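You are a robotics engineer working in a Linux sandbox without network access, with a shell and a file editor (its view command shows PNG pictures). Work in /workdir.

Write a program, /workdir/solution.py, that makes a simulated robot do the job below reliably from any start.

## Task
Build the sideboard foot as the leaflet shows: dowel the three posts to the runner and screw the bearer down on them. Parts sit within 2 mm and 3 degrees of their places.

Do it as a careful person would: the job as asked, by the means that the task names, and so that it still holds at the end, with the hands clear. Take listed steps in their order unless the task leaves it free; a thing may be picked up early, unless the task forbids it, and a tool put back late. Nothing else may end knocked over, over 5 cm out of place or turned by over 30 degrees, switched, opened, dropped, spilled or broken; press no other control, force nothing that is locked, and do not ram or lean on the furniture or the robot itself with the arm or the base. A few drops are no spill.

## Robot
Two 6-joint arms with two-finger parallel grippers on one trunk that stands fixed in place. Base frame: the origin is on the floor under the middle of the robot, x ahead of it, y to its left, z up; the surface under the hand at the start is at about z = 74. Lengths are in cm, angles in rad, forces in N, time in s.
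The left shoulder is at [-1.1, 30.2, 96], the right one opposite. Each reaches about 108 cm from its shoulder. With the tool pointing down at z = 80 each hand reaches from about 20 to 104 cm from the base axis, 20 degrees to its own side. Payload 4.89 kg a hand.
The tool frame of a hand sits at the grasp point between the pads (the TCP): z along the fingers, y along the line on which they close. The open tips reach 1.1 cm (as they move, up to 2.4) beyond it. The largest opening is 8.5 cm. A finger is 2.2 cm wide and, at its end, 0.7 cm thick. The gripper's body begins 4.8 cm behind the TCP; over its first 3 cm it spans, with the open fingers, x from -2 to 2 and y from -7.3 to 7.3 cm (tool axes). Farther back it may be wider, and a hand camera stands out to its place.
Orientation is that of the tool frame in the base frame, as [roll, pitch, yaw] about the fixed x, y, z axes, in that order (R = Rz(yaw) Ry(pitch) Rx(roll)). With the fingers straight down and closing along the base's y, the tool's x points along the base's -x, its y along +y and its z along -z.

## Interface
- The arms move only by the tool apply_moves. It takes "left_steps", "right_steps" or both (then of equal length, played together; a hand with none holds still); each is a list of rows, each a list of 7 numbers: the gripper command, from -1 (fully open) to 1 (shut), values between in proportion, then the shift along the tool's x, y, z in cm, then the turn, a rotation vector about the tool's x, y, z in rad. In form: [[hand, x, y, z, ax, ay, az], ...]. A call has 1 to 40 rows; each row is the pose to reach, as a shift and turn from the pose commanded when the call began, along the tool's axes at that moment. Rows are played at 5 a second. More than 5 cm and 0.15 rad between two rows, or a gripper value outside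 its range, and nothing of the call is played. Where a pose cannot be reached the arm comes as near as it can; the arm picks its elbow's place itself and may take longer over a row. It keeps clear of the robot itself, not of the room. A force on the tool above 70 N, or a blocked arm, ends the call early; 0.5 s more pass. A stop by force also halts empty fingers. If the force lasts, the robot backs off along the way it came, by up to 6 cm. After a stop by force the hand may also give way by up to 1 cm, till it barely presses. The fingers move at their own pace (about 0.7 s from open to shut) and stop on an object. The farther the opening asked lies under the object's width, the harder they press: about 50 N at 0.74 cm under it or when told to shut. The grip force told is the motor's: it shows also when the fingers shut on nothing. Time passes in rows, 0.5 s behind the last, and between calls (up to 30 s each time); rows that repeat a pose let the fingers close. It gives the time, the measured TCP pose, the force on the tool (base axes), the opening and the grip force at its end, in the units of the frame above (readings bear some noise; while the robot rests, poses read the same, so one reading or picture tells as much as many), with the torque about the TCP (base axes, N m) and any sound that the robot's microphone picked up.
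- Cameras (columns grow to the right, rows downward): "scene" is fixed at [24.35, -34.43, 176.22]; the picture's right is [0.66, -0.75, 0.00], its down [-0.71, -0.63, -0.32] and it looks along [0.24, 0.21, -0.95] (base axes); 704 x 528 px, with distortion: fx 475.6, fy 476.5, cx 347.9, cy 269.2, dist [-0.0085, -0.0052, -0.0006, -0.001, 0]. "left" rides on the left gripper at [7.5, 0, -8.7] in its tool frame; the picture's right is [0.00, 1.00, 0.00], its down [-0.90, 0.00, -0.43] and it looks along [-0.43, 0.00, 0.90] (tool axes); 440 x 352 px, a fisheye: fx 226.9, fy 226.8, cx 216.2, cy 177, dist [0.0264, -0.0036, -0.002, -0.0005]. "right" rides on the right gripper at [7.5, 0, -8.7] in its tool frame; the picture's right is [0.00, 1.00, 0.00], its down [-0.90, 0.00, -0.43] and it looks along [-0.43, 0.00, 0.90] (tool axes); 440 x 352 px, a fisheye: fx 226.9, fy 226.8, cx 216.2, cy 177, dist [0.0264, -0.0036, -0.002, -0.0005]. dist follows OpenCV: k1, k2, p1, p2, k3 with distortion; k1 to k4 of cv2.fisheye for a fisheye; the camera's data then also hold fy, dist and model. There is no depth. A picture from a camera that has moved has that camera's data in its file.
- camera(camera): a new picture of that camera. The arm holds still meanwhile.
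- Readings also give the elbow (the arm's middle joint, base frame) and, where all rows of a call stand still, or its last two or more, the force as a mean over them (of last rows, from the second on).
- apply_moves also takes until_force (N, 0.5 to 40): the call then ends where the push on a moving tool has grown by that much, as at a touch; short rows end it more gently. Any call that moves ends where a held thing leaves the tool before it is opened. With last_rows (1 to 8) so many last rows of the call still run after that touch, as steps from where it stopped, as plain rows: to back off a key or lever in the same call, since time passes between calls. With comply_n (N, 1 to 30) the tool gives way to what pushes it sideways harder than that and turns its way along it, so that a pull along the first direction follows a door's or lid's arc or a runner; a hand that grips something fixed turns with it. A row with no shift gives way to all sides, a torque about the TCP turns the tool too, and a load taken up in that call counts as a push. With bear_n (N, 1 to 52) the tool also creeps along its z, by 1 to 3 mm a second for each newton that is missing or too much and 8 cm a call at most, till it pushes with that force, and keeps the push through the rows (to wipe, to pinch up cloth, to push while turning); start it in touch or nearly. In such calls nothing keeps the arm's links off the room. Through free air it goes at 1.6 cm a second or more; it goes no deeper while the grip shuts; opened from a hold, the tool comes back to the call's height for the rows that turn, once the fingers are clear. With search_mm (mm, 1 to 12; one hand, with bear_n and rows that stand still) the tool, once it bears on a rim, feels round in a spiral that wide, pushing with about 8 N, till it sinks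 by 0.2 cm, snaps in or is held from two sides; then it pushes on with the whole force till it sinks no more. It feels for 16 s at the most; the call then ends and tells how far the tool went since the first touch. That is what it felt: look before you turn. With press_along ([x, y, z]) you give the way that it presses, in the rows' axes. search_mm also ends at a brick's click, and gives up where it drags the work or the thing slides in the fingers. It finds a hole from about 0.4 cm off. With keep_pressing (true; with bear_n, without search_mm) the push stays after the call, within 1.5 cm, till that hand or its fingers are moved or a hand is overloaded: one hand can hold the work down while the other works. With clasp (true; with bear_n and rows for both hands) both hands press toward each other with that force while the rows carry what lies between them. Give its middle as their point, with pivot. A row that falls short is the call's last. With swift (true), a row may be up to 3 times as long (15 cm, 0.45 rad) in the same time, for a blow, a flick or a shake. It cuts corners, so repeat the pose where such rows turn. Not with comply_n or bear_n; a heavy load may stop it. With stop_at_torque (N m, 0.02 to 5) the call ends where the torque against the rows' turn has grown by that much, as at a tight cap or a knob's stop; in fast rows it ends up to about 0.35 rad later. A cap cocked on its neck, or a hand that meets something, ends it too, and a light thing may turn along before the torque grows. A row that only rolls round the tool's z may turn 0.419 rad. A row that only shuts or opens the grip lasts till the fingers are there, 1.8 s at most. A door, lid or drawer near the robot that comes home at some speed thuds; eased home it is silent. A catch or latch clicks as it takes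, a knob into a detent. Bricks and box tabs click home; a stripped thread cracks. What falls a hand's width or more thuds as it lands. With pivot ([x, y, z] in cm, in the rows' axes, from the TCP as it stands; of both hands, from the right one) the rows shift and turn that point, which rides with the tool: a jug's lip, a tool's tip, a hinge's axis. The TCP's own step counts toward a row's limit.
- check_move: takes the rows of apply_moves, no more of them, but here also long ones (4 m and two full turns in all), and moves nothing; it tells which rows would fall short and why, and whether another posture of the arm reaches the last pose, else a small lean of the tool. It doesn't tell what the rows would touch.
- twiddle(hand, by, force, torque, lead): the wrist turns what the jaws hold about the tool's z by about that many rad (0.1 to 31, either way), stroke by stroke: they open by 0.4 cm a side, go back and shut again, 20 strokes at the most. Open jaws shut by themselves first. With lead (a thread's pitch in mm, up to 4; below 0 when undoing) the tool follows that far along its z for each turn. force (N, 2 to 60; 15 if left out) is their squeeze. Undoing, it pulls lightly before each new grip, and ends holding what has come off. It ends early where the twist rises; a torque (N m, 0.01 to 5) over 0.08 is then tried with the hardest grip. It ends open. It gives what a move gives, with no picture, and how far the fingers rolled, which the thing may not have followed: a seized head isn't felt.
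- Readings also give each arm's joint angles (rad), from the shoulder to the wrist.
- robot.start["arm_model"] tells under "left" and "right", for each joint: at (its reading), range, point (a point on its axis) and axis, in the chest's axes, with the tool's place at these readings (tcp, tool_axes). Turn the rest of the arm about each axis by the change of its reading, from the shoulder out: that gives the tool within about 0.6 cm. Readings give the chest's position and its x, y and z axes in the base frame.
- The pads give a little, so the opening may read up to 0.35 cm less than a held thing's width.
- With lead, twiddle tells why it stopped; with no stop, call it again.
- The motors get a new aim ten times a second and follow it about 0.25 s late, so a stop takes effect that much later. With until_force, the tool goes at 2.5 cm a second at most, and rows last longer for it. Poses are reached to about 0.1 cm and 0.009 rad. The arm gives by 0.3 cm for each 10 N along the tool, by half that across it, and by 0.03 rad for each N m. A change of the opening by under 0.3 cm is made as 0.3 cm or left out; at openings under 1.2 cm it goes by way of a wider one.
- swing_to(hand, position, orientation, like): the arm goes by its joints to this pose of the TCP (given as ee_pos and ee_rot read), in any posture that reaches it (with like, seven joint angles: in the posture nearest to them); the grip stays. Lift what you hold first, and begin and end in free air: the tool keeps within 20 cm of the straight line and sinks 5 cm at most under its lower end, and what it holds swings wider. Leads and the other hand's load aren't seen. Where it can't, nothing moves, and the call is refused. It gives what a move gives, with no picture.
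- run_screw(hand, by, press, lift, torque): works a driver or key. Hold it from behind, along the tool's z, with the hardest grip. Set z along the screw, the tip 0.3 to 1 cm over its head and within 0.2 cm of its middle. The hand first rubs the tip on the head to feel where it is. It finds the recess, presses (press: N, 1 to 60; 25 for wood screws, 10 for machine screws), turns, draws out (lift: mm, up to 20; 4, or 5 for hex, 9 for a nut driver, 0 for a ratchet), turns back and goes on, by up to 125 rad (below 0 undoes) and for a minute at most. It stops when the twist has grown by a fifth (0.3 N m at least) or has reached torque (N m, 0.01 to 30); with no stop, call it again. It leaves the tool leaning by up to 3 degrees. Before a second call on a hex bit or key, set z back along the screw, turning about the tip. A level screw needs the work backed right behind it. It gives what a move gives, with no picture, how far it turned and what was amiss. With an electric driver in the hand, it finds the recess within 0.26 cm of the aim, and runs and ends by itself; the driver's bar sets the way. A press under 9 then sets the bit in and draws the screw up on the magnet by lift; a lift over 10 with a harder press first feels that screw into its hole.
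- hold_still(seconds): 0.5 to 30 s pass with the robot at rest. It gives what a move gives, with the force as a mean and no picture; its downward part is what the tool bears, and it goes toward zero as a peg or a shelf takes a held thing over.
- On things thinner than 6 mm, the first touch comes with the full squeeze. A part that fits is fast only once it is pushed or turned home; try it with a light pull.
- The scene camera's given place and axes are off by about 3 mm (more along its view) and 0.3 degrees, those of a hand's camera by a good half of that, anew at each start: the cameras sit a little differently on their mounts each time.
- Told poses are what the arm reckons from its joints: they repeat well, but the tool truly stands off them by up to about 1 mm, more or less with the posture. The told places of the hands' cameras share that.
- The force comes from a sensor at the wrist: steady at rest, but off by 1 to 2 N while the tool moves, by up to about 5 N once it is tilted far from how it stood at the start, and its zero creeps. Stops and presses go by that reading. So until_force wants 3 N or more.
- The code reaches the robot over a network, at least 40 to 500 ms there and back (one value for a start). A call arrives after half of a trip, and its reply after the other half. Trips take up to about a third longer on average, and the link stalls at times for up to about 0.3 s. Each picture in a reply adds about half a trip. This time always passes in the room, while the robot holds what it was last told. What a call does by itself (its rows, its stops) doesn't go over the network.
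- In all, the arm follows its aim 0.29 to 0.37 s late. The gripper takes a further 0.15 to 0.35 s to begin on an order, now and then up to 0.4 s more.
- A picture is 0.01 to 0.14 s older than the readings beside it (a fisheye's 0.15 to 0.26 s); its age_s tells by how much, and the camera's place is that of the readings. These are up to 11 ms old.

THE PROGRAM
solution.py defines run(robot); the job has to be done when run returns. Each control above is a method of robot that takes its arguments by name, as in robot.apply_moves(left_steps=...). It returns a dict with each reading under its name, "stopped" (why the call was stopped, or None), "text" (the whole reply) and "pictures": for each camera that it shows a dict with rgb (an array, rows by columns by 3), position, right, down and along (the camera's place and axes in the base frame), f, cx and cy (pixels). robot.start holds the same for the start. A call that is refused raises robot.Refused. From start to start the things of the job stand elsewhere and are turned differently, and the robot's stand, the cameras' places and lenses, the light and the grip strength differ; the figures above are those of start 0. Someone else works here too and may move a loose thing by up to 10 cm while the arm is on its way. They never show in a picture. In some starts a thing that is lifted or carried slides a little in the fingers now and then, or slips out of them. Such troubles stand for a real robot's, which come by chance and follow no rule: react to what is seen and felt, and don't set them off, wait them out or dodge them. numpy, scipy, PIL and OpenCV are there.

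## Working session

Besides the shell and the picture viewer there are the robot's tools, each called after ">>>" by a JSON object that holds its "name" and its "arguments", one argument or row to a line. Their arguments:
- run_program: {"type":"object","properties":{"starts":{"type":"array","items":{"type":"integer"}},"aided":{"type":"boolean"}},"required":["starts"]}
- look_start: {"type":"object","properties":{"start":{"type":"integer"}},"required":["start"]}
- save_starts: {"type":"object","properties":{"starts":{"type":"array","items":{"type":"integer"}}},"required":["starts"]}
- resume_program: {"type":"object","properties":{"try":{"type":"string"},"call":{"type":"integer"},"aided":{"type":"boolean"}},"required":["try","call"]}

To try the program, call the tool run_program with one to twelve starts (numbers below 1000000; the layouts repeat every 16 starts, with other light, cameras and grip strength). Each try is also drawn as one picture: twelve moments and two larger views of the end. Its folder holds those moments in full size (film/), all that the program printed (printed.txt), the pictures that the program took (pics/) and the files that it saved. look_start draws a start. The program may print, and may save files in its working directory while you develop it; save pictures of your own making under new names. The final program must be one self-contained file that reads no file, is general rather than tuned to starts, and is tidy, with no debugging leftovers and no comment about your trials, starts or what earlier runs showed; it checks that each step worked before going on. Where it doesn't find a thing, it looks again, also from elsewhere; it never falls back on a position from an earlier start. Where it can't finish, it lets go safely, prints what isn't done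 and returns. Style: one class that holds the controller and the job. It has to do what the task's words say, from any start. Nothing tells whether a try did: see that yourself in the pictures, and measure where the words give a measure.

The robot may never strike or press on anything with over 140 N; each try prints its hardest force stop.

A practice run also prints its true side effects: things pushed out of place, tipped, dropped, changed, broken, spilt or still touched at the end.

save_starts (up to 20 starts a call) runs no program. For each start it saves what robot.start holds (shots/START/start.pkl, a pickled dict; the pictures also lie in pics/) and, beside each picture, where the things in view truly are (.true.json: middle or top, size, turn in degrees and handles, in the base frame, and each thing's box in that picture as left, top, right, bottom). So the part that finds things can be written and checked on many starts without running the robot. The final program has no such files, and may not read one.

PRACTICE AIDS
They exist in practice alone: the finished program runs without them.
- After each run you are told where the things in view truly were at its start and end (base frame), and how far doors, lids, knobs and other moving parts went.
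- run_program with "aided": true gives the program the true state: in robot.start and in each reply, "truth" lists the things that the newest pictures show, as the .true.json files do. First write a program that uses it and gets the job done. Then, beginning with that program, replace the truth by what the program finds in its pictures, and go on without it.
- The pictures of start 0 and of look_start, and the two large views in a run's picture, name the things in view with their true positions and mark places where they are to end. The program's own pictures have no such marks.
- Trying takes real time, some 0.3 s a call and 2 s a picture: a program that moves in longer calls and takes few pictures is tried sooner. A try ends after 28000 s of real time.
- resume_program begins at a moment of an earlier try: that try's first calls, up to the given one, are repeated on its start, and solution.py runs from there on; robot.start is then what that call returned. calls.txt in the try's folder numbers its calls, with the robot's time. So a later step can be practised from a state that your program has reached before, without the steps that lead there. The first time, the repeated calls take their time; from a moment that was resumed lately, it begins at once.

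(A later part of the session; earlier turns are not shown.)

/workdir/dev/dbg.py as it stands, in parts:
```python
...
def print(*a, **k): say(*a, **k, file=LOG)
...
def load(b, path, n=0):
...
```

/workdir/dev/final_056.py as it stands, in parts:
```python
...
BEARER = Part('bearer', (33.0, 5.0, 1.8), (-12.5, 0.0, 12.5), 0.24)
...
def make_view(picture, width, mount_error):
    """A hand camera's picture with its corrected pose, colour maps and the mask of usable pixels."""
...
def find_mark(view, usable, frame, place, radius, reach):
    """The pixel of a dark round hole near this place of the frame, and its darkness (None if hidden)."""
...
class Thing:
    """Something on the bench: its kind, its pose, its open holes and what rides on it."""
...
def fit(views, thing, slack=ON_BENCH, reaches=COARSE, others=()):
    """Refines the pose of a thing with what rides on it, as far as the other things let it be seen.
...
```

```bash
cd /workdir && cp dev/final_056.py solution.py; for s in 193 176 190 179; do echo == $s; grep -h "BERR\|BPRE\|INJECT\|drive_screw.* rot\|STEP 1[0-9]\|Stopped\|built\|CRASH\|slipped" runs/058_start$s/log.txt | cut -c1-220; done
```

```text
== 193
BPRE along -0.02 L +0.04 R +0.03 calls 3 in_hand [-0.02  0.    1.4 ]
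BERR along -0.07 L -0.06 R -0.08 -> 0.105
BPRE along +0.00 L +0.01 R +0.04 calls 4 in_hand [-0.02  0.1   1.4 ]
BERR along +0.06 L -0.06 R -0.10 -> 0.114
BPRE along -0.00 L -0.00 R -0.02 calls 3 in_hand [-0.01  0.15  1.4 ]
BERR along +0.00 L +0.07 R +0.04 -> 0.066
BPRE along +0.00 L +0.05 R -0.04 calls 6 in_hand [-0.01  0.    1.4 ]
BERR along +0.06 L -0.04 R -0.18 -> 0.186
BPRE along +0.01 L -0.05 R +0.03 calls 10 in_hand [0.04 0.12 1.4 ]
BERR along -0.02 L -0.07 R +0.07 -> 0.071
INJECTED
BERR along -0.02 L -0.29 R +0.05 -> 0.286
STEP 10 drive the right screw
#333 t667 r run_driver<drive_screw<set_screw<persist<per [ 55.9  -19.79 103.23] rot [-180.04    0.69 -178.2 ] F [ 0.3  0.9 -2. ] w 4.2 g 41 the twist has grown
STEP 11 drive the left screw
#353 t799 r run_driver<drive_screw<set_screw<set_left_sc [ 48.51   3.89 105.91] rot [180.04   0.17 179.92] F [ 0.4  1.2 -1.9] w 4.2 g 40 the bit has found no recess
#360 t877 r run_driver<drive_screw<set_screw<set_left_sc [ 48.41   3.86 105.94] rot [180.04   0.06 179.92] F [ 0.9  1.  -2. ] w 4.2 g 41 the bit has found no recess
#367 t973 r run_driver<drive_screw<set_screw<set_left_sc [ 48.73   3.94 105.92] rot [-179.81   -0.11 -179.92] F [ 0.1  1.1 -1.3] w 4.2 g 40 the bit has found no recess
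#374 t1053 r run_driver<drive_screw<set_screw<set_left_sc [ 48.36   4.04 107.37] rot [ 179.12    0.29 -179.81] F [ 0.1  0.7 -1.3] w 4.2 g 40 the bit has left its recess
#381 t1086 r run_driver<drive_screw<set_screw<set_left_sc [ 48.92   3.98 102.65] rot [ 179.52    0.11 -177.4 ] F [ 0.7  1.4 -4.2] w 4.2 g 40 the twist has grown
STEP 12 drive the middle screw
#425 t1208 r run_driver<drive_screw<set_middle_screw<pers [ 51.23  -5.17 103.18] rot [-179.92    0.97 -178.83] F [ 0.   0.6 -1.9] w 4.2 g 40 the twist has grown
STEP 13 put the driver back
STEP 14 check the foot
The foot is built.
== 176
BPRE along +0.00 L -0.02 R +0.09 calls 12 in_hand [-0.   0.   1.4]
BERR along +0.03 L -0.10 R +0.07 -> 0.102
BPRE along -0.01 L -0.03 R +0.02 calls 3 in_hand [-0.04  0.05  1.4 ]
BERR along +0.02 L +0.04 R +0.08 -> 0.084
STEP 10 drive the right screw
#292 t617 r run_driver<drive_screw<set_screw<persist<per [ 56.57 -22.15 106.08] rot [179.92   0.52 180.04] F [ 0.   0.4 -3.5] w 4.2 g 43 the bit has found no recess
BERR along +0.14 L +0.07 R +0.15 -> 0.210
BPRE along +0.05 L -0.02 R +0.01 calls 4 in_hand [-0.03  0.    1.4 ]
BERR along +0.06 L -0.06 R +0.08 -> 0.097
BPRE along -0.02 L +0.05 R -0.02 calls 4 in_hand [-0.01 -0.01  1.4 ]
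BERR along -0.01 L +0.03 R +0.02 -> 0.035
#334 t722 r run_driver<drive_screw<set_screw<persist<per [ 56.28 -22.03 103.38] rot [ 179.58    0.74 -178.72] F [ 0.2  1.  -5.1] w 4.2 g 43 the twist has grown
STEP 11 drive the left screw
#353 t808 r run_driver<drive_screw<set_screw<set_left_sc [ 52.46   2.96 103.33] rot [-179.92    0.4  -178.43] F [ 0.4  0.5 -3.6] w 4.2 g 44 the twist has grown
STEP 12 drive the middle screw
#386 t920 r run_driver<drive_screw<set_middle_screw<pers [ 54.    -9.56 103.41] rot [ 180.04    3.09 -177.92] F [ 0.1 -0.2 -2.8] w 4.2 g 43 the twist has grown
STEP 13 put the driver back
STEP 14 check the foot
The foot is built.
== 190
BPRE along +0.00 L +0.06 R -0.03 calls 8 in_hand [-0.   0.   1.4]
BERR along +0.04 L +0.14 R -0.03 -> 0.142
BPRE along +0.02 L +0.05 R -0.04 calls 6 in_hand [ 0.05 -0.04  1.4 ]
BERR along -0.02 L -0.01 R +0.11 -> 0.110
BPRE along +0.01 L +0.01 R +0.08 calls 15 in_hand [-0.   -0.08  1.4 ]
BERR along -0.00 L -0.02 R +0.10 -> 0.099
STEP 10 drive the right screw
#306 t648 r run_driver<drive_screw<set_screw<persist<per [ 45.11 -19.69 103.26] rot [ 179.81    1.2  -178.43] F [-0.2  0.3 -3. ] w 4.2 g 52 the twist has grown
STEP 11 drive the left screw
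#326 t756 r run_driver<drive_screw<set_screw<set_left_sc [ 43.66   5.11 103.24] rot [ 179.29    1.32 -178.83] F [-0.2  0.6 -3.5] w 4.2 g 53 the twist has grown
STEP 12 drive the middle screw
#357 t881 r run_driver<drive_screw<set_middle_screw<pers [ 44.58  -7.21 103.34] rot [-180.04    0.92 -178.49] F [-0.4  0.2 -3. ] w 4.2 g 53 the twist has grown
STEP 13 put the driver back
STEP 14 check the foot
The foot is built.
== 179
The bearer has slipped out of the fingers.
BPRE along -0.03 L -0.01 R +0.01 calls 3 in_hand [-0.01  0.    1.4 ]
BERR along -0.05 L -0.03 R -0.01 -> 0.056
STEP 10 drive the right screw
#295 t599 r run_driver<drive_screw<set_screw<persist<per [ 42.49 -15.91 103.28] rot [-179.92    0.29 -178.32] F [ 0.9  0.1 -2.7] w 4.2 g 44 the twist has grown
STEP 11 drive the left screw
#314 t706 r run_driver<drive_screw<set_screw<set_left_sc [ 43.42   9.06 103.22] rot [-179.92    0.69 -178.32] F [ 0.8 -0.2 -3.6] w 4.2 g 44 the twist has grown
STEP 12 drive the middle screw
#341 t831 r run_driver<drive_screw<set_middle_screw<pers [ 42.92  -3.53 103.2 ] rot [ 179.81    0.11 -178.6 ] F [ 0.8  0.  -4. ] w 4.2 g 45 the twist has grown
STEP 13 put the driver back
STEP 14 check the foot
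The foot is built.
```

```bash
cd /workdir && awk '/STEP 11/{f=1} f' runs/058_start193/log.txt | cut -c1-200 | head -230
```

```text
STEP 11 drive the left screw
#338 t674 r travel<watch<watch_slot<take_screw [ 38.51 -36.19 106.12] F [ 0.2  0.9 -2. ] w 4.2 g 40 
#339 pic r watch<watch_slot<take_screw<set_screw<set_left_screw TIP true [ 0.03  0.07 18.87] model [ 0.05  0.   18.85]
   fit stand q1.00 n[84 40] m0 d [0. 0. 0.] [0. 0. 0.] err [] fit_thing<best<watch<watch_slo
   fit stand q1.00 n[84 40] m0 d [-0.    0.01  0.  ] [0.  0.  0.1] err [] fit_thing<best<watch<watch_slo
#340 t676 r take_screw<set_screw<set_left_screw<persist [ 33.52 -36.09 103.59] F [ 0.8  1.3 -2.1] w 4.2 g 40 
#341 t677 r bring_bit<take_screw<set_screw<set_left_scre [ 33.55 -36.13  99.39] F [ 0.5  1.  -2.1] w 4.2 g 41 
#342 t679 r lower<bring_bit<take_screw<set_screw<set_lef [ 33.53 -36.12  98.22] F [ 0.6  0.9 -1.9] w 4.2 g 40 
#343 t680 r settle<bring_bit<take_screw<set_screw<set_le [ 33.49 -36.02  98.22] F [ 0.7  1.  -2. ] w 4.2 g 40 
#344 t715 r run_driver<take_screw<set_screw<set_left_scr [ 33.49 -36.15  99.53] rot [180.04   0.   179.92] F [ 0.4  0.9 -2.7] w 4.2 g 41 
#345 t717 r take_screw<set_screw<set_left_screw [ 33.48 -36.14 102.52] F [ 0.3  0.6 -2.5] w 4.2 g 40 
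#346 t718 r take_screw<set_screw<set_left_screw [ 33.48 -36.16 105.5 ] F [ 0.2  0.8 -2.7] w 4.2 g 40 
#347 t720 r travel<watch<watch_slot<take_screw [ 38.47 -36.04 106.08] F [ 0.8  0.4 -1.8] w 4.2 g 40 
#348 pic r watch<watch_slot<take_screw<set_screw<set_left_screw TIP true [ 0.07  0.05 18.93] model [-0.02  0.   18.84]
   fit stand q1.00 n[84 40] m0 d [-0.01 -0.01  0.  ] [0. 0. 0.] err [] fit_thing<best<watch<watch_slo
   fit stand q1.00 n[84 40] m0 d [-0.01 -0.01  0.  ] [0. 0. 0.] err [] fit_thing<best<watch<watch_slo
#349 t724 r travel<watch<drive_screw<set_screw [ 52.74   4.17 112.39] F [ 0.2  0.8 -2. ] w 4.2 g 40 
#350 pic r watch<drive_screw<set_screw<set_left_screw TIP true [-0.01  0.04 18.84] model [ 0.02  0.   18.94]
   fit runner q0.89 n[84 46] m0 d [ 0.01 -0.01  0.  ] [0.  0.  0.3] err [-0.08 -0.16  0.  ] fit_thing<best<watch<drive_scr
   fit runner q0.90 n[84 46] m0 d [ 0.01 -0.01  0.  ] [0.  0.  0.3] err [-0.08 -0.16  0.  ] fit_thing<best<watch<drive_scr
#351 t726 r bring_bit<drive_screw<set_screw<set_left_scr [ 48.61   4.1  109.22] F [ 0.4  0.9 -2. ] w 4.2 g 40 
#352 t728 r lower<bring_bit<drive_screw<set_screw<set_le [ 48.65   4.1  108.01] F [ 0.   0.9 -1.6] w 4.2 g 40 
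#353 t799 r run_driver<drive_screw<set_screw<set_left_sc [ 48.51   3.89 105.91] rot [180.04   0.17 179.92] F [ 0.4  1.2 -1.9] w 4.2 g 40 the bit has found no recess
#354 pic r drive_screw<set_screw<set_left_screw<persist<persist TIP true [ 0.02  0.02 18.86] model [-0.02  0.   18.92]
#355 t801 r rise<drive_screw<set_screw<set_left_screw [ 48.5    3.92 109.28] F [ 0.5  0.6 -2.2] w 4.2 g 40 
#356 t802 r travel<watch<drive_screw<set_screw [ 52.73   4.08 112.35] F [ 0.2  0.6 -1.9] w 4.2 g 40 
#357 pic r watch<drive_screw<set_screw<set_left_screw TIP true [ 0.    0.03 18.9 ] model [ 0.05  0.   18.87]
   fit runner q0.84 n[84 46] m0 d [-0.01 -0.05  0.  ] [0.  0.  0.1] err [-0.13 -0.16  0.  ] fit_thing<best<watch<drive_scr
   fit runner q0.84 n[84 46] m0 d [-0.01 -0.05  0.  ] [0.  0.  0.1] err [-0.13 -0.16  0.  ] fit_thing<best<watch<drive_scr
#358 t805 r bring_bit<drive_screw<set_screw<set_left_scr [ 48.52   4.05 109.2 ] F [ 0.5  0.8 -1.7] w 4.2 g 40 
#359 t806 r lower<bring_bit<drive_screw<set_screw<set_le [ 48.52   4.06 107.98] F [ 0.1  1.2 -2. ] w 4.2 g 40 
#360 t877 r run_driver<drive_screw<set_screw<set_left_sc [ 48.41   3.86 105.94] rot [180.04   0.06 179.92] F [ 0.9  1.  -2. ] w 4.2 g 41 the bit has found no recess
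#361 pic r drive_screw<set_screw<set_left_screw<persist<persist TIP true [-0.02  0.05 18.89] model [ 0.04  0.   18.9 ]
#362 t879 r rise<drive_screw<set_screw<set_left_screw [ 48.41   3.87 109.26] F [ 0.6  0.7 -2.2] w 4.2 g 40 
#363 t880 r travel<watch<drive_screw<set_screw [ 52.61   4.11 112.41] F [ 0.6  0.3 -1.4] w 4.2 g 40 
#364 pic r watch<drive_screw<set_screw<set_left_screw TIP true [-0.04 -0.   18.86] model [ 0.02  0.   18.91]
   fit runner q0.83 n[84 46] m0 d [-0.   -0.04  0.  ] [0.  0.  0.1] err [-0.17 -0.17  0.  ] fit_thing<best<watch<drive_scr
   fit runner q0.83 n[84 46] m0 d [-0.   -0.04  0.  ] [0.  0.  0.1] err [-0.17 -0.17  0.  ] fit_thing<best<watch<drive_scr
#365 t882 r bring_bit<drive_screw<set_screw<set_left_scr [ 48.71   4.05 109.24] F [ 0.3  0.8 -1.6] w 4.2 g 40 
#366 t884 r lower<bring_bit<drive_screw<set_screw<set_le [ 48.7    4.05 108.05] F [ 0.4  0.7 -1.8] w 4.2 g 40 
#367 t973 r run_driver<drive_screw<set_screw<set_left_sc [ 48.73   3.94 105.92] rot [-179.81   -0.11 -179.92] F [ 0.1  1.1 -1.3] w 4.2 g 40 the bit has found no recess
#368 pic r drive_screw<set_screw<set_left_screw<persist<persist TIP true [ 0.09  0.03 18.87] model [ 0.02  0.   18.96]
#369 t974 r rise<drive_screw<set_screw<set_left_screw [ 48.71   3.94 109.32] F [ 0.5  1.2 -1.7] w 4.2 g 41 
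#370 t976 r travel<watch<drive_screw<set_screw [ 52.53   4.04 112.47] F [ 0.   0.9 -2. ] w 4.2 g 40 
#371 pic r watch<drive_screw<set_screw<set_left_screw TIP true [ 0.04 -0.01 18.92] model [ 0.06  0.   18.99]
   fit runner q0.79 n[84 46] m0 d [-0.04  0.13  0.  ] [ 0.   0.  -0.5] err [-0.05 -0.09  0.  ] fit_thing<best<watch<drive_scr
   fit runner q0.80 n[84 46] m0 d [-0.04  0.13  0.  ] [ 0.   0.  -0.5] err [-0.06 -0.1   0.  ] fit_thing<best<watch<drive_scr
#372 t978 r bring_bit<drive_screw<set_screw<set_left_scr [ 48.38   4.21 109.2 ] F [ 0.2  0.9 -1.7] w 4.2 g 40 
#373 t980 r lower<bring_bit<drive_screw<set_screw<set_le [ 48.42   4.23 108.08] F [-0.4  0.3 -1.1] w 4.2 g 40 
#374 t1053 r run_driver<drive_screw<set_screw<set_left_sc [ 48.36   4.04 107.37] rot [ 179.12    0.29 -179.81] F [ 0.1  0.7 -1.3] w 4.2 g 40 the bit has left its recess
#375 pic r drive_screw<set_screw<set_left_screw<persist<persist TIP true [ 0.01  0.06 18.77] model [-0.    0.   18.94]
#376 t1054 r rise<drive_screw<set_screw<set_left_screw [ 48.37   4.05 109.25] F [ 0.3  1.2 -1.8] w 4.2 g 40 
#377 t1056 r travel<watch<drive_screw<set_screw [ 52.77   4.06 112.41] F [-0.1  0.9 -1.7] w 4.2 g 40 
#378 pic r watch<drive_screw<set_screw<set_left_screw TIP true [ 0.07 -0.03 18.86] model [ 0.01  0.   18.91]
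   fit runner q0.79 n[84 46] m0 d [ 0.09 -0.02  0.  ] [0. 0. 0.] err [-0.04 -0.19  0.  ] fit_thing<best<watch<drive_scr
   fit runner q0.80 n[84 46] m0 d [ 0.09 -0.02  0.  ] [0.  0.  0.1] err [-0.05 -0.19  0.  ] fit_thing<best<watch<drive_scr
#379 t1058 r bring_bit<drive_screw<set_screw<set_left_scr [ 49.02   3.98 109.3 ] F [-0.1  1.3 -1.3] w 4.2 g 40 
#380 t1060 r lower<bring_bit<drive_screw<set_screw<set_le [ 49.02   3.99 108.08] F [ 0.   1.4 -1.6] w 4.2 g 40 
#381 t1086 r run_driver<drive_screw<set_screw<set_left_sc [ 48.92   3.98 102.65] rot [ 179.52    0.11 -177.4 ] F [ 0.7  1.4 -4.2] w 4.2 g 40 the twist has grown
      | heard: click
#382 pic r drive_screw<set_screw<set_left_screw<persist<persist TIP true [ 0.   0.  18.8] model [ 0.02  0.   18.94]
#383 t1088 r rise<drive_screw<set_screw<set_left_screw [ 48.92   3.96 109.29] F [-0.4  0.2 -6.9] w 4.2 g 40 
#384 t1090 r travel<drive_screw<set_screw<set_left_screw [ 52.87   3.94 112.35] F [-0.7  1.9 -5.1] w 4.2 g 41 
#385 pic r drive_screw<set_screw<set_left_screw<persist TIP true [ 0.08 -0.06 18.7 ] model [ 0.05  0.   18.77]
STATE 12 call 385
STEP 12 drive the middle screw
#386 t1094 r travel<watch<watch_slot<take_screw [ 40.62 -39.38 104.7 ] F [-0.2  0.8 -1.7] w 4.2 g 41 
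      | heard: thud, thud
#387 pic r watch<watch_slot<take_screw<set_middle_screw TIP true [ 0.16  0.11 18.85] model [ 0.05  0.   18.77]
   fit stand q1.00 n[56 40] m0 d [-0.03 -0.06  0.  ] [ 0.   0.  -0.1] err [] fit_thing<best<watch<watch_slo
   fit stand q1.00 n[56 40] m0 d [-0.03 -0.06  0.  ] [ 0.  0. -0.] err [] fit_thing<best<watch<watch_slo
#388 t1096 r take_screw<set_middle_screw<persist<persist [ 36.11 -39.33 103.66] F [ 0.1  0.2 -1.7] w 4.2 g 40 
#389 t1098 r bring_bit<take_screw<set_middle_screw<persis [ 36.1  -39.27  99.55] F [-0.2  1.  -1.4] w 4.2 g 40 
#390 t1099 r lower<bring_bit<take_screw<set_middle_screw [ 36.08 -39.28  98.29] F [ 0.2  0.1 -1.3] w 4.2 g 40 
#391 t1101 r settle<bring_bit<take_screw<set_middle_screw [ 36.04 -39.41  98.33] F [ 0.   0.4 -1.3] w 4.2 g 41 
#392 t1102 r settle<bring_bit<take_screw<set_middle_screw [ 35.94 -39.49  98.35] F [-0.2  0.1 -1.3] w 4.2 g 41 
#393 t1103 r settle<bring_bit<take_screw<set_middle_screw [ 36.05 -39.4   98.33] F [-0.2  0.1 -1.2] w 4.2 g 40 
#394 t1132 r run_driver<take_screw<set_middle_screw<persi [ 36.13 -39.44  99.45] rot [179.81   0.4  179.92] F [-0.3  0.9 -2.2] w 4.2 g 41 
#395 t1134 r take_screw<set_middle_screw<persist [ 36.07 -39.44 102.45] F [-0.1  0.5 -2.3] w 4.2 g 41 
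#396 t1135 r take_screw<set_middle_screw<persist [ 36.04 -39.42 105.5 ] F [ 0.1  0.7 -2.1] w 4.2 g 41 
#397 t1137 r travel<watch<watch_slot<take_screw [ 41.1  -39.31 104.75] F [-0.3  0.4 -2. ] w 4.2 g 40 
#398 pic r watch<watch_slot<take_screw<set_middle_screw TIP true [ 0.16  0.04 18.9 ] model [ 0.1   0.   18.95]
   fit stand q1.00 n[56 40] m0 d [0.04 0.05 0.  ] [ 0.  0. -0.] err [] fit_thing<best<watch<watch_slo
   fit stand q1.00 n[56 40] m0 d [0.04 0.05 0.  ] [ 0.  0. -0.] err [] fit_thing<best<watch<watch_slo
#399 t1139 r travel<park<set_middle_screw<persist [ 35.03 -34.68 113.95] F [ 0.2  0.3 -2. ] w 4.2 g 40 
#400 t1144 l travel<watch<set_middle_screw [54.47 -7.33 95.93] F [ 0.  -0.1  0.3] w 6.52 g 0 
#401 pic l watch<set_middle_screw<persist<persist 
   fit runner q0.10 n[134  76] m0 d [-0.26 -0.21  0.  ] [ 0.   0.  -3.1] err [ 0.78 -2.6   0.  ] fit_thing<best<watch<set_middl
   fit runner q0.16 n[104  54] m0 d [ 0.04 -0.03  0.  ] [0.  0.  1.2] err [ 1.03 -2.83  0.  ] fit_thing<best<watch<set_middl
#402 t1146 l travel<look_around<find_again<watch [ 56.63 -18.86 101.94] F [ 0.4 -0.1 -0.4] w 6.52 g 0 
#403 pic l look_around<find_again<watch<set_middle_screw 
#404 t1149 l travel<look_around<find_again<watch [ 66.63  -7.77 101.91] F [ 0.5 -0.3 -0.6] w 6.52 g 0 
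#405 pic l look_around<find_again<watch<set_middle_screw 
#406 t1151 l travel<look_around<find_again<watch [ 56.57   3.13 101.95] F [ 0. -1.  0.] w 6.52 g 0 
#407 pic l look_around<find_again<watch<set_middle_screw 
#408 t1153 l travel<look_around<find_again<watch [ 48.6   -7.9  101.97] F [-0.3 -0.6 -0.1] w 6.52 g 0 
#409 pic l look_around<find_again<watch<set_middle_screw 
   fit runner q0.92 n[322 204] m0 d [0.16 0.05 0.  ] [0.  0.  0.5] err [-0.17  0.05  0.  ] fit_thing<find_again<watch<set
   fit runner q0.20 n[408 282] m0 d [-0.14  1.04  0.  ] [ 0.   0.  -0.6] err [24.85 -3.97  0.  ] fit_thing<find_again<watch<set
#410 t1156 l travel<watch<set_middle_screw [53.35 -5.36 95.97] F [-0.2 -1.1  0.3] w 6.52 g 0 
#411 pic l watch<set_middle_screw<persist<persist 
   fit runner q0.84 n[95 52] m0 d [0.02 0.02 0.  ] [0. 0. 0.] err [-0.15  0.02  0.  ] fit_thing<best<watch<set_middl
   fit runner q0.83 n[95 52] m0 d [0.02 0.02 0.  ] [0. 0. 0.] err [-0.15  0.02  0.  ] fit_thing<best<watch<set_middl
#412 t1159 l set_middle_screw<persist<persist [44.96 -4.   86.  ] F [ 0.6 -1.5 -0.1] w 6.52 g 0 
#414 t1161 l set_middle_screw<persist<persist [45.49 -4.1  82.42] F [ 0.8 -2.6 -0.1] w 6.52 g 0 
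#415 t1164 l set_middle_screw<persist<persist [49.33 -4.74 79.36] F [ 0.9 -2.3  0.2] w 6.52 g 0 
#416 t1166 l jaws<set_middle_screw<persist<persist [49.34 -4.75 79.36] F [ 0.3 -2.3 -0.1] w 4.0 g 41 
#417 t1169 r travel<watch<drive_screw<set_middle_screw [ 55.22  -4.94 112.47] F [-0.3  0.2 -1.6] w 4.2 g 40 
#418 pic r watch<drive_screw<set_middle_screw<persist TIP true [ 0.18 -0.04 18.92] model [ 0.06  0.   18.91]
   fit runner q0.99 n[84 48] m0 d [0.07 0.05 0.  ] [ 0.  0. -0.] err [-0.02 -0.06  0.  ] fit_thing<best<watch<drive_scr
   fit runner q0.99 n[84 48] m0 d [0.08 0.05 0.  ] [ 0.  0. -0.] err [-0.02 -0.06  0.  ] fit_thing<best<watch<drive_scr
#419 t1172 r bring_bit<drive_screw<set_middle_screw<persi [ 51.3   -5.07 109.18] F [ 0.   0.6 -1.4] w 4.2 g 40 
#420 t1173 r lower<bring_bit<drive_screw<set_middle_screw [ 51.35  -5.08 108.  ] F [ 0.   0.4 -1.9] w 4.2 g 40 
#421 t1175 r settle<bring_bit<drive_screw<set_middle_scre [ 51.23  -5.14 108.  ] F [ 0.2  0.3 -1.9] w 4.2 g 40 
#422 t1176 r settle<bring_bit<drive_screw<set_middle_scre [ 51.19  -5.03 108.02] F [ 0.3  0.2 -1.8] w 4.2 g 41 
#423 t1177 r settle<bring_bit<drive_screw<set_middle_scre [ 51.35  -5.05 107.99] F [-0.2  0.3 -1.7] w 4.2 g 40 
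#424 t1178 r settle<bring_bit<drive_screw<set_middle_scre [ 51.2   -5.03 108.01] F [-0.1  0.5 -1.8] w 4.2 g 40 
#425 t1208 r run_driver<drive_screw<set_middle_screw<pers [ 51.23  -5.17 103.18] rot [-179.92    0.97 -178.83] F [ 0.   0.6 -1.9] w 4.2 g 40 the twist has grown
      | heard: click
#426 pic r drive_screw<set_middle_screw<persist<persist TIP true [ 0.06  0.09 18.83] model [ 0.05  0.   18.89]
#427 t1210 r rise<drive_screw<set_middle_screw<persist [ 51.24  -5.15 109.19] F [-0.4  0.4 -1.6] w 4.2 g 40 
#428 t1212 r travel<drive_screw<set_middle_screw [ 55.26  -5.13 112.26] F [-0.4  0.8 -1.5] w 4.2 g 40 
#429 pic r drive_screw<set_middle_screw<persist<persist TIP true [ 0.15  0.02 18.91] model [ 0.1   0.   18.77]
#430 t1214 l jaws<set_middle_screw<persist<persist [49.35 -4.72 79.35] F [ 1.2 -2.6 -0.5] w 6.52 g 0 
#431 t1216 l set_middle_screw<persist<persist [45.54 -4.17 82.44] F [ 1.2 -2.6 -0.6] w 6.52 g 0 
#432 t1217 l set_middle_screw<persist<persist [44.96 -4.07 86.03] F [ 1.3 -1.1  0.1] w 6.52 g 0 
STATE 13 call 432
STEP 13 put the driver back
#433 t1220 r travel<watch<return_driver [ 60.19 -35.01 109.33] F [-0.8  0.7 -1.3] w 4.2 g 41 
#434 pic r watch<return_driver<persist<persist TIP true [ 0.05  0.07 18.88] model [ 0.1   0.   18.77]
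   fit tool block q1.00 n[38 23] m0 d [0.09 0.07 0.  ] [ 0.   0.  -0.1] err [] fit_thing<best<watch<return_dr
   fit tool block q1.00 n[38 23] m0 d [0.09 0.07 0.  ] [ 0.   0.  -0.1] err [] fit_thing<best<watch<return_dr
#435 t1222 r bring_bit<return_driver<persist<persist [ 58.16 -37.6  101.57] F [-0.4  0.5 -1.7] w 4.2 g 40 
#436 t1224 r lower<bring_bit<return_driver<persist [ 58.17 -37.6  100.36] F [-0.3  0.9 -1.9] w 4.2 g 40 
#437 t1229 r lower<return_driver<persist<persist [ 58.25 -37.57  93.77] F [-0.5  0.6 -1.7] w 4.2 g 40 
#438 t1231 r lower<return_driver<persist<persist [ 58.27 -37.58  93.55] F [ 0.   0.1 -1.1] w 4.2 g 40 TOUCH
#439 t1232 r jaws<let_go<return_driver<persist<persist [ 58.27 -37.58  93.55] F [-0.2  0.3  1.7] w 7.04 g 0 
#440 t1234 r return_driver<persist<persist [ 58.25 -37.58 100.56] F [-0.1  0.3  1.1] w 7.04 g 0 
STATE 14 call 440
STEP 14 check the foot
#441 t1237 r travel<park<check_foot<persist [ 52.01 -52.1  109.93] F [-0.2  0.7  1.4] w 7.04 g 0 
#442 t1239 l check_foot<persist<persist [45.22 -7.28 86.05] F [ 0.6 -0.7 -1.2] w 6.52 g 0 
#443 pic l check_foot<persist<persist<finish 
   fit runner q0.92 n[150 197] m0 d [-0.13  0.04  0.  ] [0. 0. 1.] err [-0.06  0.06  0.  ] fit_thing<post_turns<check_foo
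   fit narrow post q0.97 n[13 53] m0 d [-0.05  0.09  0.  ] [ 0.   0.  -0.8] err [0.04 0.1  0.  ] fit_thing<post_turns<check_foo
   fit wide post q0.95 n[18 46] m0 d [-0.13  0.05  0.  ] [0.  0.  0.1] err [0.12 0.15 0.  ] fit_thing<post_turns<check_foo
   fit wide post q0.97 n[18 57] m0 d [0.08 0.1  0.  ] [0.  0.  0.4] err [ 0.02 -0.1   0.  ] fit_thing<post_turns<check_foo
#444 t1242 l check_foot<persist<persist [46.22 -1.11 86.05] F [ 0.6 -1.6  0.6] w 6.52 g 0 
#445 pic l check_foot<persist<persist<finish 
   fit runner q0.91 n[151 202] m0 d [ 0.01 -0.01  0.  ] [ 0.  0. -0.] err [-0.07  0.05  0.  ] fit_thing<post_turns<check_foo
   fit narrow post q0.98 n[13 54] m0 d [0.08 0.05 0.  ] [ 0.   0.  -1.2] err [-0.03 -0.04  0.  ] fit_thing<post_turns<check_foo
   fit wide post q0.93 n[18 55] m0 d [-0.04  0.06  0.  ] [ 0.   0.  -0.2] err [0.11 0.06 0.  ] fit_thing<post_turns<check_foo
   fit wide post q0.98 n[18 47] m0 d [0.06 0.04 0.  ] [0.  0.  0.3] err [-0.05 -0.08  0.  ] fit_thing<post_turns<check_foo
#446 t1245 l check_foot<persist<persist [44.99 -4.09 85.99] F [ 1.  -1.7 -0.2] w 6.52 g 0 
#447 pic l check_foot<persist<persist<finish 
   fit runner q0.93 n[153 213] m0 d [-0.03  0.    0.  ] [ 0.  0. -0.] err [-0.06  0.08  0.  ] fit_thing<post_turns<check_foo
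   fit narrow post q1.00 n[13 33] m0 d [0.04 0.09 0.  ] [ 0.   0.  -1.3] err [0.02 0.03 0.  ] fit_thing<post_turns<check_foo
   fit wide post q0.97 n[18 55] m0 d [-0.13  0.08  0.  ] [0.  0.  0.9] err [0.16 0.16 0.  ] fit_thing<post_turns<check_foo
   fit wide post q0.97 n[18 58] m0 d [0.1  0.08 0.  ] [0.  0.  0.1] err [-0.01 -0.1   0.  ] fit_thing<post_turns<check_foo
#448 t1247 l check_foot<persist<persist [44.96 -3.99 96.01] F [-0.2 -0.3 -0.2] w 6.52 g 0 
The foot is built.
#449 t1251 l travel<park<clear_hands<finish [ 48.    42.17 105.87] F [ 0.  -1.1  0.4] w 6.52 g 0 
#450 pic l finish 
#451 pic r finish 
#452 pic s finish 
```

```bash
cd /workdir && for s in 193 176 190; do echo == $s; grep -h "slide_bearer\|BERR\|BPRE" runs/058_start$s/log.txt | cut -c1-120 | sed 's/<true_bearer.*\[\([0-9 .-]*\)\] F/ [\1] F/'; done | head -120
python3 - <<'E'
import sys,pickle,numpy as np
sys.path.insert(0,'/workdir/dev')
from final_056 import *
import glob
for run in ('058_start193','058_start176','058_start190','058_start179'):
  st=pickle.load(open(f'runs/{run}/state_11.pkl','rb'))
  fr=[t['frame'] for t in st['all'].values() if t['part']=='bearer'][0]
  for f in sorted(glob.glob(f'runs/{run}/v*.pkl')):
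    d=pickle.load(open(f,'rb'))
    if 'drive_screw' not in d['who'] or d['hand']!='right' or d['position'][2]<119: continue
    v=make_view(d,d['width'],d['mount'])
    s=fit([v],Thing(BEARER,fr),reaches=(6,4,2.5,2))
    out=[]
    for x in BEARER.marks:
        px,dark=find_mark(v,v.usable,s.frame,np.array([x,0,0.8]),0.24,0.6); out.append(None if dark is None else round(dark,3))
    print(run,f[-7:-4],d['who'][:20],round(s.quality,2),out)
E
```

```text
== 193
#245 t442 l slide_bearer<slide_bearer [52.47 -7.73 85.03] F [-0.4 -0.7 -2.4] w 5.0 g 41 
#246 t444 l jaws<let_go<slide_bearer<slide_bearer<true_b [52.47 -7.73 85.03] F [-0.9 -0.5 -0.6] w 7.52 g 0 
#247 t445 l slide_bearer<slide_bearer [52.42 -7.7  90.01] F [-0.1 -1.3 -0.7] w 7.52 g 0 
BPRE along -0.02 L +0.04 R +0.03 calls 3 in_hand [-0.02  0.    1.4 ]
BERR along -0.07 L -0.06 R -0.08 -> 0.105
#256 t463 l slide_bearer<slide_bearer [52.57 -7.72 84.92] F [-0.5 -1.  -1.3] w 5.0 g 42 
#257 t464 l settle<slide_bearer<slide_bearer [52.56 -7.72 84.93] F [-0.5 -1.1 -1.6] w 5.0 g 42 
#258 t466 l jaws<let_go<slide_bearer<slide_bearer<true_b [52.48 -7.77 85.03] F [-0.6 -0.4 -0.5] w 7.52 g 0 
#259 t467 l slide_bearer<slide_bearer [52.5  -7.69 90.03] F [-0.2 -0.7 -1.2] w 7.52 g 0 
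BPRE along +0.00 L +0.01 R +0.04 calls 4 in_hand [-0.02  0.1   1.4 ]
BERR along +0.06 L -0.06 R -0.10 -> 0.114
#270 t487 l slide_bearer<slide_bearer [52.57 -7.7  84.97] F [-0.7 -1.  -2.3] w 5.0 g 41 
#271 t489 l jaws<let_go<slide_bearer<slide_bearer<true_b [52.62 -7.7  85.11] F [-0.7 -0.6 -0.3] w 7.52 g 0 
#272 t490 l slide_bearer<slide_bearer [52.57 -7.68 90.06] F [-0.2 -0.5 -0.7] w 7.52 g 0 
BPRE along -0.00 L -0.00 R -0.02 calls 3 in_hand [-0.01  0.15  1.4 ]
BERR along +0.00 L +0.07 R +0.04 -> 0.066
#281 t507 l slide_bearer<slide_bearer [52.32 -7.81 84.98] F [-0.5 -0.8 -1.8] w 5.0 g 41 
#282 t508 l settle<slide_bearer<slide_bearer [52.33 -7.81 85.02] F [-0.4 -0.7 -2. ] w 5.0 g 42 
#283 t510 l settle<slide_bearer<slide_bearer [52.29 -7.69 84.95] F [-0.7 -0.6 -2.2] w 5.0 g 42 
#284 t511 l settle<slide_bearer<slide_bearer [52.33 -7.78 85.  ] F [ 0.  -0.8 -1.7] w 5.0 g 41 
#285 t513 l jaws<let_go<slide_bearer<slide_bearer<true_b [52.34 -7.78 85.03] F [-0.7 -1.   0.3] w 7.52 g 0 
#286 t514 l slide_bearer<slide_bearer [52.33 -7.77 90.02] F [-0.5 -0.9 -0.4] w 7.52 g 0 
BPRE along +0.00 L +0.05 R -0.04 calls 6 in_hand [-0.01  0.    1.4 ]
BERR along +0.06 L -0.04 R -0.18 -> 0.186
#295 t532 l slide_bearer<slide_bearer [52.47 -7.68 84.96] F [-0.8 -0.9 -2. ] w 5.0 g 41 
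#296 t533 l settle<slide_bearer<slide_bearer [52.47 -7.68 84.97] F [-0.6 -0.9 -2.6] w 5.0 g 42 
#297 t534 l settle<slide_bearer<slide_bearer [52.39 -7.73 85.  ] F [-0.1 -0.3 -2.4] w 5.0 g 42 
#298 t535 l settle<slide_bearer<slide_bearer [52.34 -7.63 84.97] F [-0.8 -0.2 -2.8] w 5.0 g 42 
#299 t536 l settle<slide_bearer<slide_bearer [52.39 -7.71 84.99] F [-0.6 -0.4 -2.8] w 5.0 g 42 
#300 t538 l settle<slide_bearer<slide_bearer [52.39 -7.7  84.99] F [-0.3 -0.9 -2.9] w 5.0 g 42 
#301 t539 l settle<slide_bearer<slide_bearer [52.48 -7.67 84.94] F [-0.6 -0.3 -2.6] w 5.0 g 41 
#302 t540 l settle<slide_bearer<slide_bearer [52.41 -7.71 84.97] F [-0.3 -0.3 -2.5] w 5.0 g 41 
#303 t542 l jaws<let_go<slide_bearer<slide_bearer<true_b [52.41 -7.72 85.  ] F [ 0.1 -0.1  0. ] w 7.52 g 0 
#304 t543 l slide_bearer<slide_bearer [52.39 -7.73 89.97] F [-0.3 -1.1 -1.2] w 7.52 g 0 
BPRE along +0.01 L -0.05 R +0.03 calls 10 in_hand [0.04 0.12 1.4 ]
BERR along -0.02 L -0.07 R +0.07 -> 0.071
BERR along -0.02 L -0.29 R +0.05 -> 0.286
== 176
#238 t418 l slide_bearer<slide_bearer [54.35 -9.7  85.05] F [ 0.6  0.  -2.8] w 5.0 g 44 
#239 t419 l settle<slide_bearer<slide_bearer [54.25 -9.71 84.99] F [ 1.2  0.1 -2. ] w 5.0 g 43 
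#240 t420 l settle<slide_bearer<slide_bearer [54.35 -9.7  85.07] F [ 1.   0.  -2.4] w 5.0 g 43 
#241 t422 l settle<slide_bearer<slide_bearer [54.35 -9.7  85.07] F [ 1.   0.  -2.5] w 5.0 g 44 
#242 t423 l settle<slide_bearer<slide_bearer [54.24 -9.71 85.03] F [ 0.4  0.7 -2.5] w 5.0 g 44 
#243 t424 l settle<slide_bearer<slide_bearer [54.34 -9.58 85.07] F [ 0.5  0.3 -2.1] w 5.0 g 43 
#244 t425 l settle<slide_bearer<slide_bearer [54.27 -9.7  85.01] F [ 0.1  0.1 -2.5] w 5.0 g 44 
#245 t426 l settle<slide_bearer<slide_bearer [54.27 -9.7  85.02] F [ 0.   0.2 -2.5] w 5.0 g 43 
#246 t427 l settle<slide_bearer<slide_bearer [54.35 -9.69 85.06] F [-0.2  0.  -2. ] w 5.0 g 44 
#247 t428 l settle<slide_bearer<slide_bearer [54.34 -9.69 85.07] F [-0.1  0.1 -2.2] w 5.0 g 43 
#248 t430 l jaws<let_go<slide_bearer<slide_bearer<true_b [54.26 -9.72 85.04] F [ 0.3  0.5 -0.7] w 7.52 g 0 
#249 t431 l slide_bearer<slide_bearer [54.28 -9.73 90.05] F [ 0.4  0.2 -0.5] w 7.52 g 0 
BPRE along +0.00 L -0.02 R +0.09 calls 12 in_hand [-0.   0.   1.4]
BERR along +0.03 L -0.10 R +0.07 -> 0.102
#258 t448 l slide_bearer<slide_bearer [54.35 -9.71 84.94] F [ 0.5  0.  -2.7] w 5.0 g 43 
#259 t450 l jaws<let_go<slide_bearer<slide_bearer<true_b [54.36 -9.72 85.04] F [ 0.3  0.1 -1. ] w 7.52 g 0 
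#260 t452 l slide_bearer<slide_bearer [54.34 -9.74 90.07] F [ 0.  -0.1 -1.2] w 7.52 g 0 
BPRE along -0.01 L -0.03 R +0.02 calls 3 in_hand [-0.04  0.05  1.4 ]
BERR along +0.02 L +0.04 R +0.08 -> 0.084
BERR along +0.14 L +0.07 R +0.15 -> 0.210
#309 t647 l slide_bearer<slide_bearer [54.39 -9.76 85.03] F [ 1.  -0.4 -2.6] w 5.0 g 44 
#310 t648 l settle<slide_bearer<slide_bearer [54.39 -9.76 85.03] F [ 0.9 -0.4 -2.7] w 5.0 g 42 
#311 t649 l jaws<let_go<slide_bearer<slide_bearer<true_b [54.4  -9.75 85.13] F [ 0.7 -0.3 -1.2] w 7.52 g 0 
#312 t651 l slide_bearer<slide_bearer [54.42 -9.77 90.14] F [ 0.9 -0.5 -0.9] w 7.52 g 0 
BPRE along +0.05 L -0.02 R +0.01 calls 4 in_hand [-0.03  0.    1.4 ]
BERR along +0.06 L -0.06 R +0.08 -> 0.097
#322 t668 l slide_bearer<slide_bearer [54.4  -9.75 85.05] F [ 0.4  0.4 -2.4] w 5.0 g 44 
#323 t669 l settle<slide_bearer<slide_bearer [54.38 -9.67 85.03] F [ 0.2 -0.4 -2.3] w 5.0 g 44 
#324 t671 l jaws<let_go<slide_bearer<slide_bearer<true_b [54.37 -9.66 85.13] F [ 0.7 -0.2 -0.4] w 7.52 g 0 
#325 t672 l slide_bearer<slide_bearer [54.39 -9.66 90.06] F [ 0.9 -0.4 -1. ] w 7.52 g 0 
BPRE along -0.02 L +0.05 R -0.02 calls 4 in_hand [-0.01 -0.01  1.4 ]
BERR along -0.01 L +0.03 R +0.02 -> 0.035
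== 190
#230 t443 l slide_bearer<slide_bearer [44.55 -7.18 85.06] F [ 0.4  1.4 -2.2] w 5.0 g 53 
#231 t444 l settle<slide_bearer<slide_bearer [44.63 -7.11 85.05] F [ 0.4  1.3 -1.8] w 5.0 g 53 
#232 t446 l settle<slide_bearer<slide_bearer [44.63 -7.27 85.07] F [ 0.2  1.2 -1.5] w 5.0 g 52 
#233 t447 l settle<slide_bearer<slide_bearer [44.66 -7.15 85.08] F [-0.1  1.  -1.1] w 5.0 g 53 
#234 t448 l settle<slide_bearer<slide_bearer [44.66 -7.17 85.06] F [-0.1  1.  -1.3] w 5.0 g 52 
#235 t449 l settle<slide_bearer<slide_bearer [44.66 -7.17 85.05] F [ 0.   0.2 -1.4] w 5.0 g 54 
#236 t451 l jaws<let_go<slide_bearer<slide_bearer<true_b [44.66 -7.17 85.05] F [0.  0.4 0. ] w 7.52 g 0 
#237 t453 l slide_bearer<slide_bearer [44.64 -7.17 90.07] F [0.4 0.9 0.2] w 7.52 g 0 
BPRE along +0.00 L +0.06 R -0.03 calls 8 in_hand [-0.   0.   1.4]
BERR along +0.04 L +0.14 R -0.03 -> 0.142
#247 t472 l slide_bearer<slide_bearer [44.61 -7.15 84.96] F [ 0.   1.4 -1.1] w 5.0 g 53 
#248 t473 l settle<slide_bearer<slide_bearer [44.61 -7.15 84.96] F [ 0.2  1.3 -0.9] w 5.0 g 54 
#249 t474 l settle<slide_bearer<slide_bearer [44.61 -7.15 84.96] F [ 0.   1.3 -1.1] w 5.0 g 54 
#250 t475 l settle<slide_bearer<slide_bearer [44.61 -7.15 84.96] F [ 0.1  1.3 -1. ] w 5.0 g 52 
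#251 t477 l jaws<let_go<slide_bearer<slide_bearer<true_b [44.57 -7.07 85.07] F [0.  0.9 0.6] w 7.52 g 0 
#252 t479 l slide_bearer<slide_bearer [44.68 -7.06 90.07] F [ 0.1  0.5 -0.1] w 7.52 g 0 
BPRE along +0.02 L +0.05 R -0.04 calls 6 in_hand [ 0.05 -0.04  1.4 ]
BERR along -0.02 L -0.01 R +0.11 -> 0.110
#261 t497 l slide_bearer<slide_bearer [44.59 -7.25 85.06] F [-0.2  1.  -1.2] w 5.0 g 53 
#262 t498 l settle<slide_bearer<slide_bearer [44.54 -7.18 85.01] F [ 0.2  1.4 -0.9] w 5.0 g 53 
#263 t500 l settle<slide_bearer<slide_bearer [44.54 -7.18 85.  ] F [ 0.4  1.3 -0.9] w 5.0 g 54 
#264 t501 l settle<slide_bearer<slide_bearer [44.54 -7.18 85.  ] F [ 0.5  1.2 -1.1] w 5.0 g 54 
#265 t502 l settle<slide_bearer<slide_bearer [44.68 -7.18 85.01] F [ 0.   1.6 -1.2] w 5.0 g 54 
#266 t503 l settle<slide_bearer<slide_bearer [44.51 -7.19 85.06] F [ 0.4  1.2 -1. ] w 5.0 g 53 
#267 t505 l settle<slide_bearer<slide_bearer [44.51 -7.18 85.05] F [ 0.2  1.2 -1.2] w 5.0 g 53 
#268 t506 l settle<slide_bearer<slide_bearer [44.63 -7.19 85.05] F [ 0.8  0.8 -1. ] w 5.0 g 53 
#269 t507 l settle<slide_bearer<slide_bearer [44.63 -7.19 85.06] F [ 0.9  0.8 -1.2] w 5.0 g 53 
#270 t508 l settle<slide_bearer<slide_bearer [44.63 -7.19 85.06] F [ 0.7  0.7 -1.1] w 5.0 g 54 
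#271 t510 l settle<slide_bearer<slide_bearer [44.48 -7.17 85.03] F [ 1.   1.  -1.2] w 5.0 g 53 
#272 t511 l settle<slide_bearer<slide_bearer [44.48 -7.17 85.02] F [ 1.   0.8 -1.1] w 5.0 g 53 
#273 t512 l settle<slide_bearer<slide_bearer [44.61 -7.19 85.03] F [ 0.4  1.1 -1.7] w 5.0 g 53 
#274 t514 l jaws<let_go<slide_bearer<slide_bearer<true_b [44.61 -7.18 85.11] F [ 1.   0.8 -0.4] w 7.52 g 0 
#275 t516 l slide_bearer<slide_bearer [44.62 -7.19 90.07] F [0.  0.3 0.1] w 7.52 g 0 
BPRE along +0.01 L +0.01 R +0.08 calls 15 in_hand [-0.   -0.08  1.4 ]
BERR along -0.00 L -0.02 R +0.10 -> 0.099
058_start193 328 watch<drive_screw<se 0.92 [0.145, 0.16, 0.139]
058_start193 337 drive_screw<set_scre 0.63 [0.139, 0.206, 0.0]
058_start193 350 watch<drive_screw<se 0.86 [0.246, 0.21, 0.02]
058_start193 357 watch<drive_screw<se 0.85 [0.049, 0.193, 0.012]
058_start193 364 watch<drive_screw<se 0.8 [0.042, 0.176, 0.024]
058_start193 371 watch<drive_screw<se 0.8 [0.055, 0.129, 0.016]
058_start193 378 watch<drive_screw<se 0.78 [0.07, 0.205, 0.011]
058_start193 385 drive_screw<set_scre 0.19 [0.0, 0.016, 0.0]
058_start193 418 watch<drive_screw<se 0.11 [0.0, 0.0, 0.0]
058_start193 429 drive_screw<set_midd 0.1 [0.0, 0.0, 0.0]
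058_start176 289 watch<drive_screw<se 0.93 [0.241, 0.277, 0.33]
058_start176 330 watch<drive_screw<se 0.93 [0.273, 0.294, 0.304]
058_start176 338 drive_screw<set_scre 0.86 [0.208, 0.255, 0.0]
058_start176 350 watch<drive_screw<se 0.64 [0.0, 0.0, 0.0]
058_start176 357 drive_screw<set_scre 0.8 [0.0, 0.307, 0.0]
058_start176 383 watch<drive_screw<se 0.93 [0.0, 0.283, 0.0]
058_start176 390 drive_screw<set_midd 0.89 [0.0, 0.0, 0.0]
058_start190 303 watch<drive_screw<se 0.76 [0.199, 0.217, 0.294]
058_start190 310 drive_screw<set_scre 0.64 [0.158, 0.19, 0.033]
058_start190 323 watch<drive_screw<se 0.81 [0.234, 0.214, 0.0]
058_start190 330 drive_screw<set_scre 0.78 [0.0, 0.189, 0.0]
058_start190 354 watch<drive_screw<se 0.93 [0.0, 0.196, 0.0]
058_start190 361 drive_screw<set_midd 0.89 [0.0, 0.0, 0.0]
058_start179 291 watch<drive_screw<se 0.87 [0.118, 0.172, 0.215]
058_start179 299 drive_screw<set_scre 0.76 [0.113, 0.163, 0.0]
058_start179 311 watch<drive_screw<se 0.6 [0.204, 0.147, 0.0]
058_start179 318 drive_screw<set_scre 0.61 [0.019, 0.159, 0.0]
058_start179 338 watch<drive_screw<se 0.93 [0.0, 0.132, 0.0]
058_start179 345 drive_screw<set_midd 0.89 [0.0, 0.0, 0.0]
```

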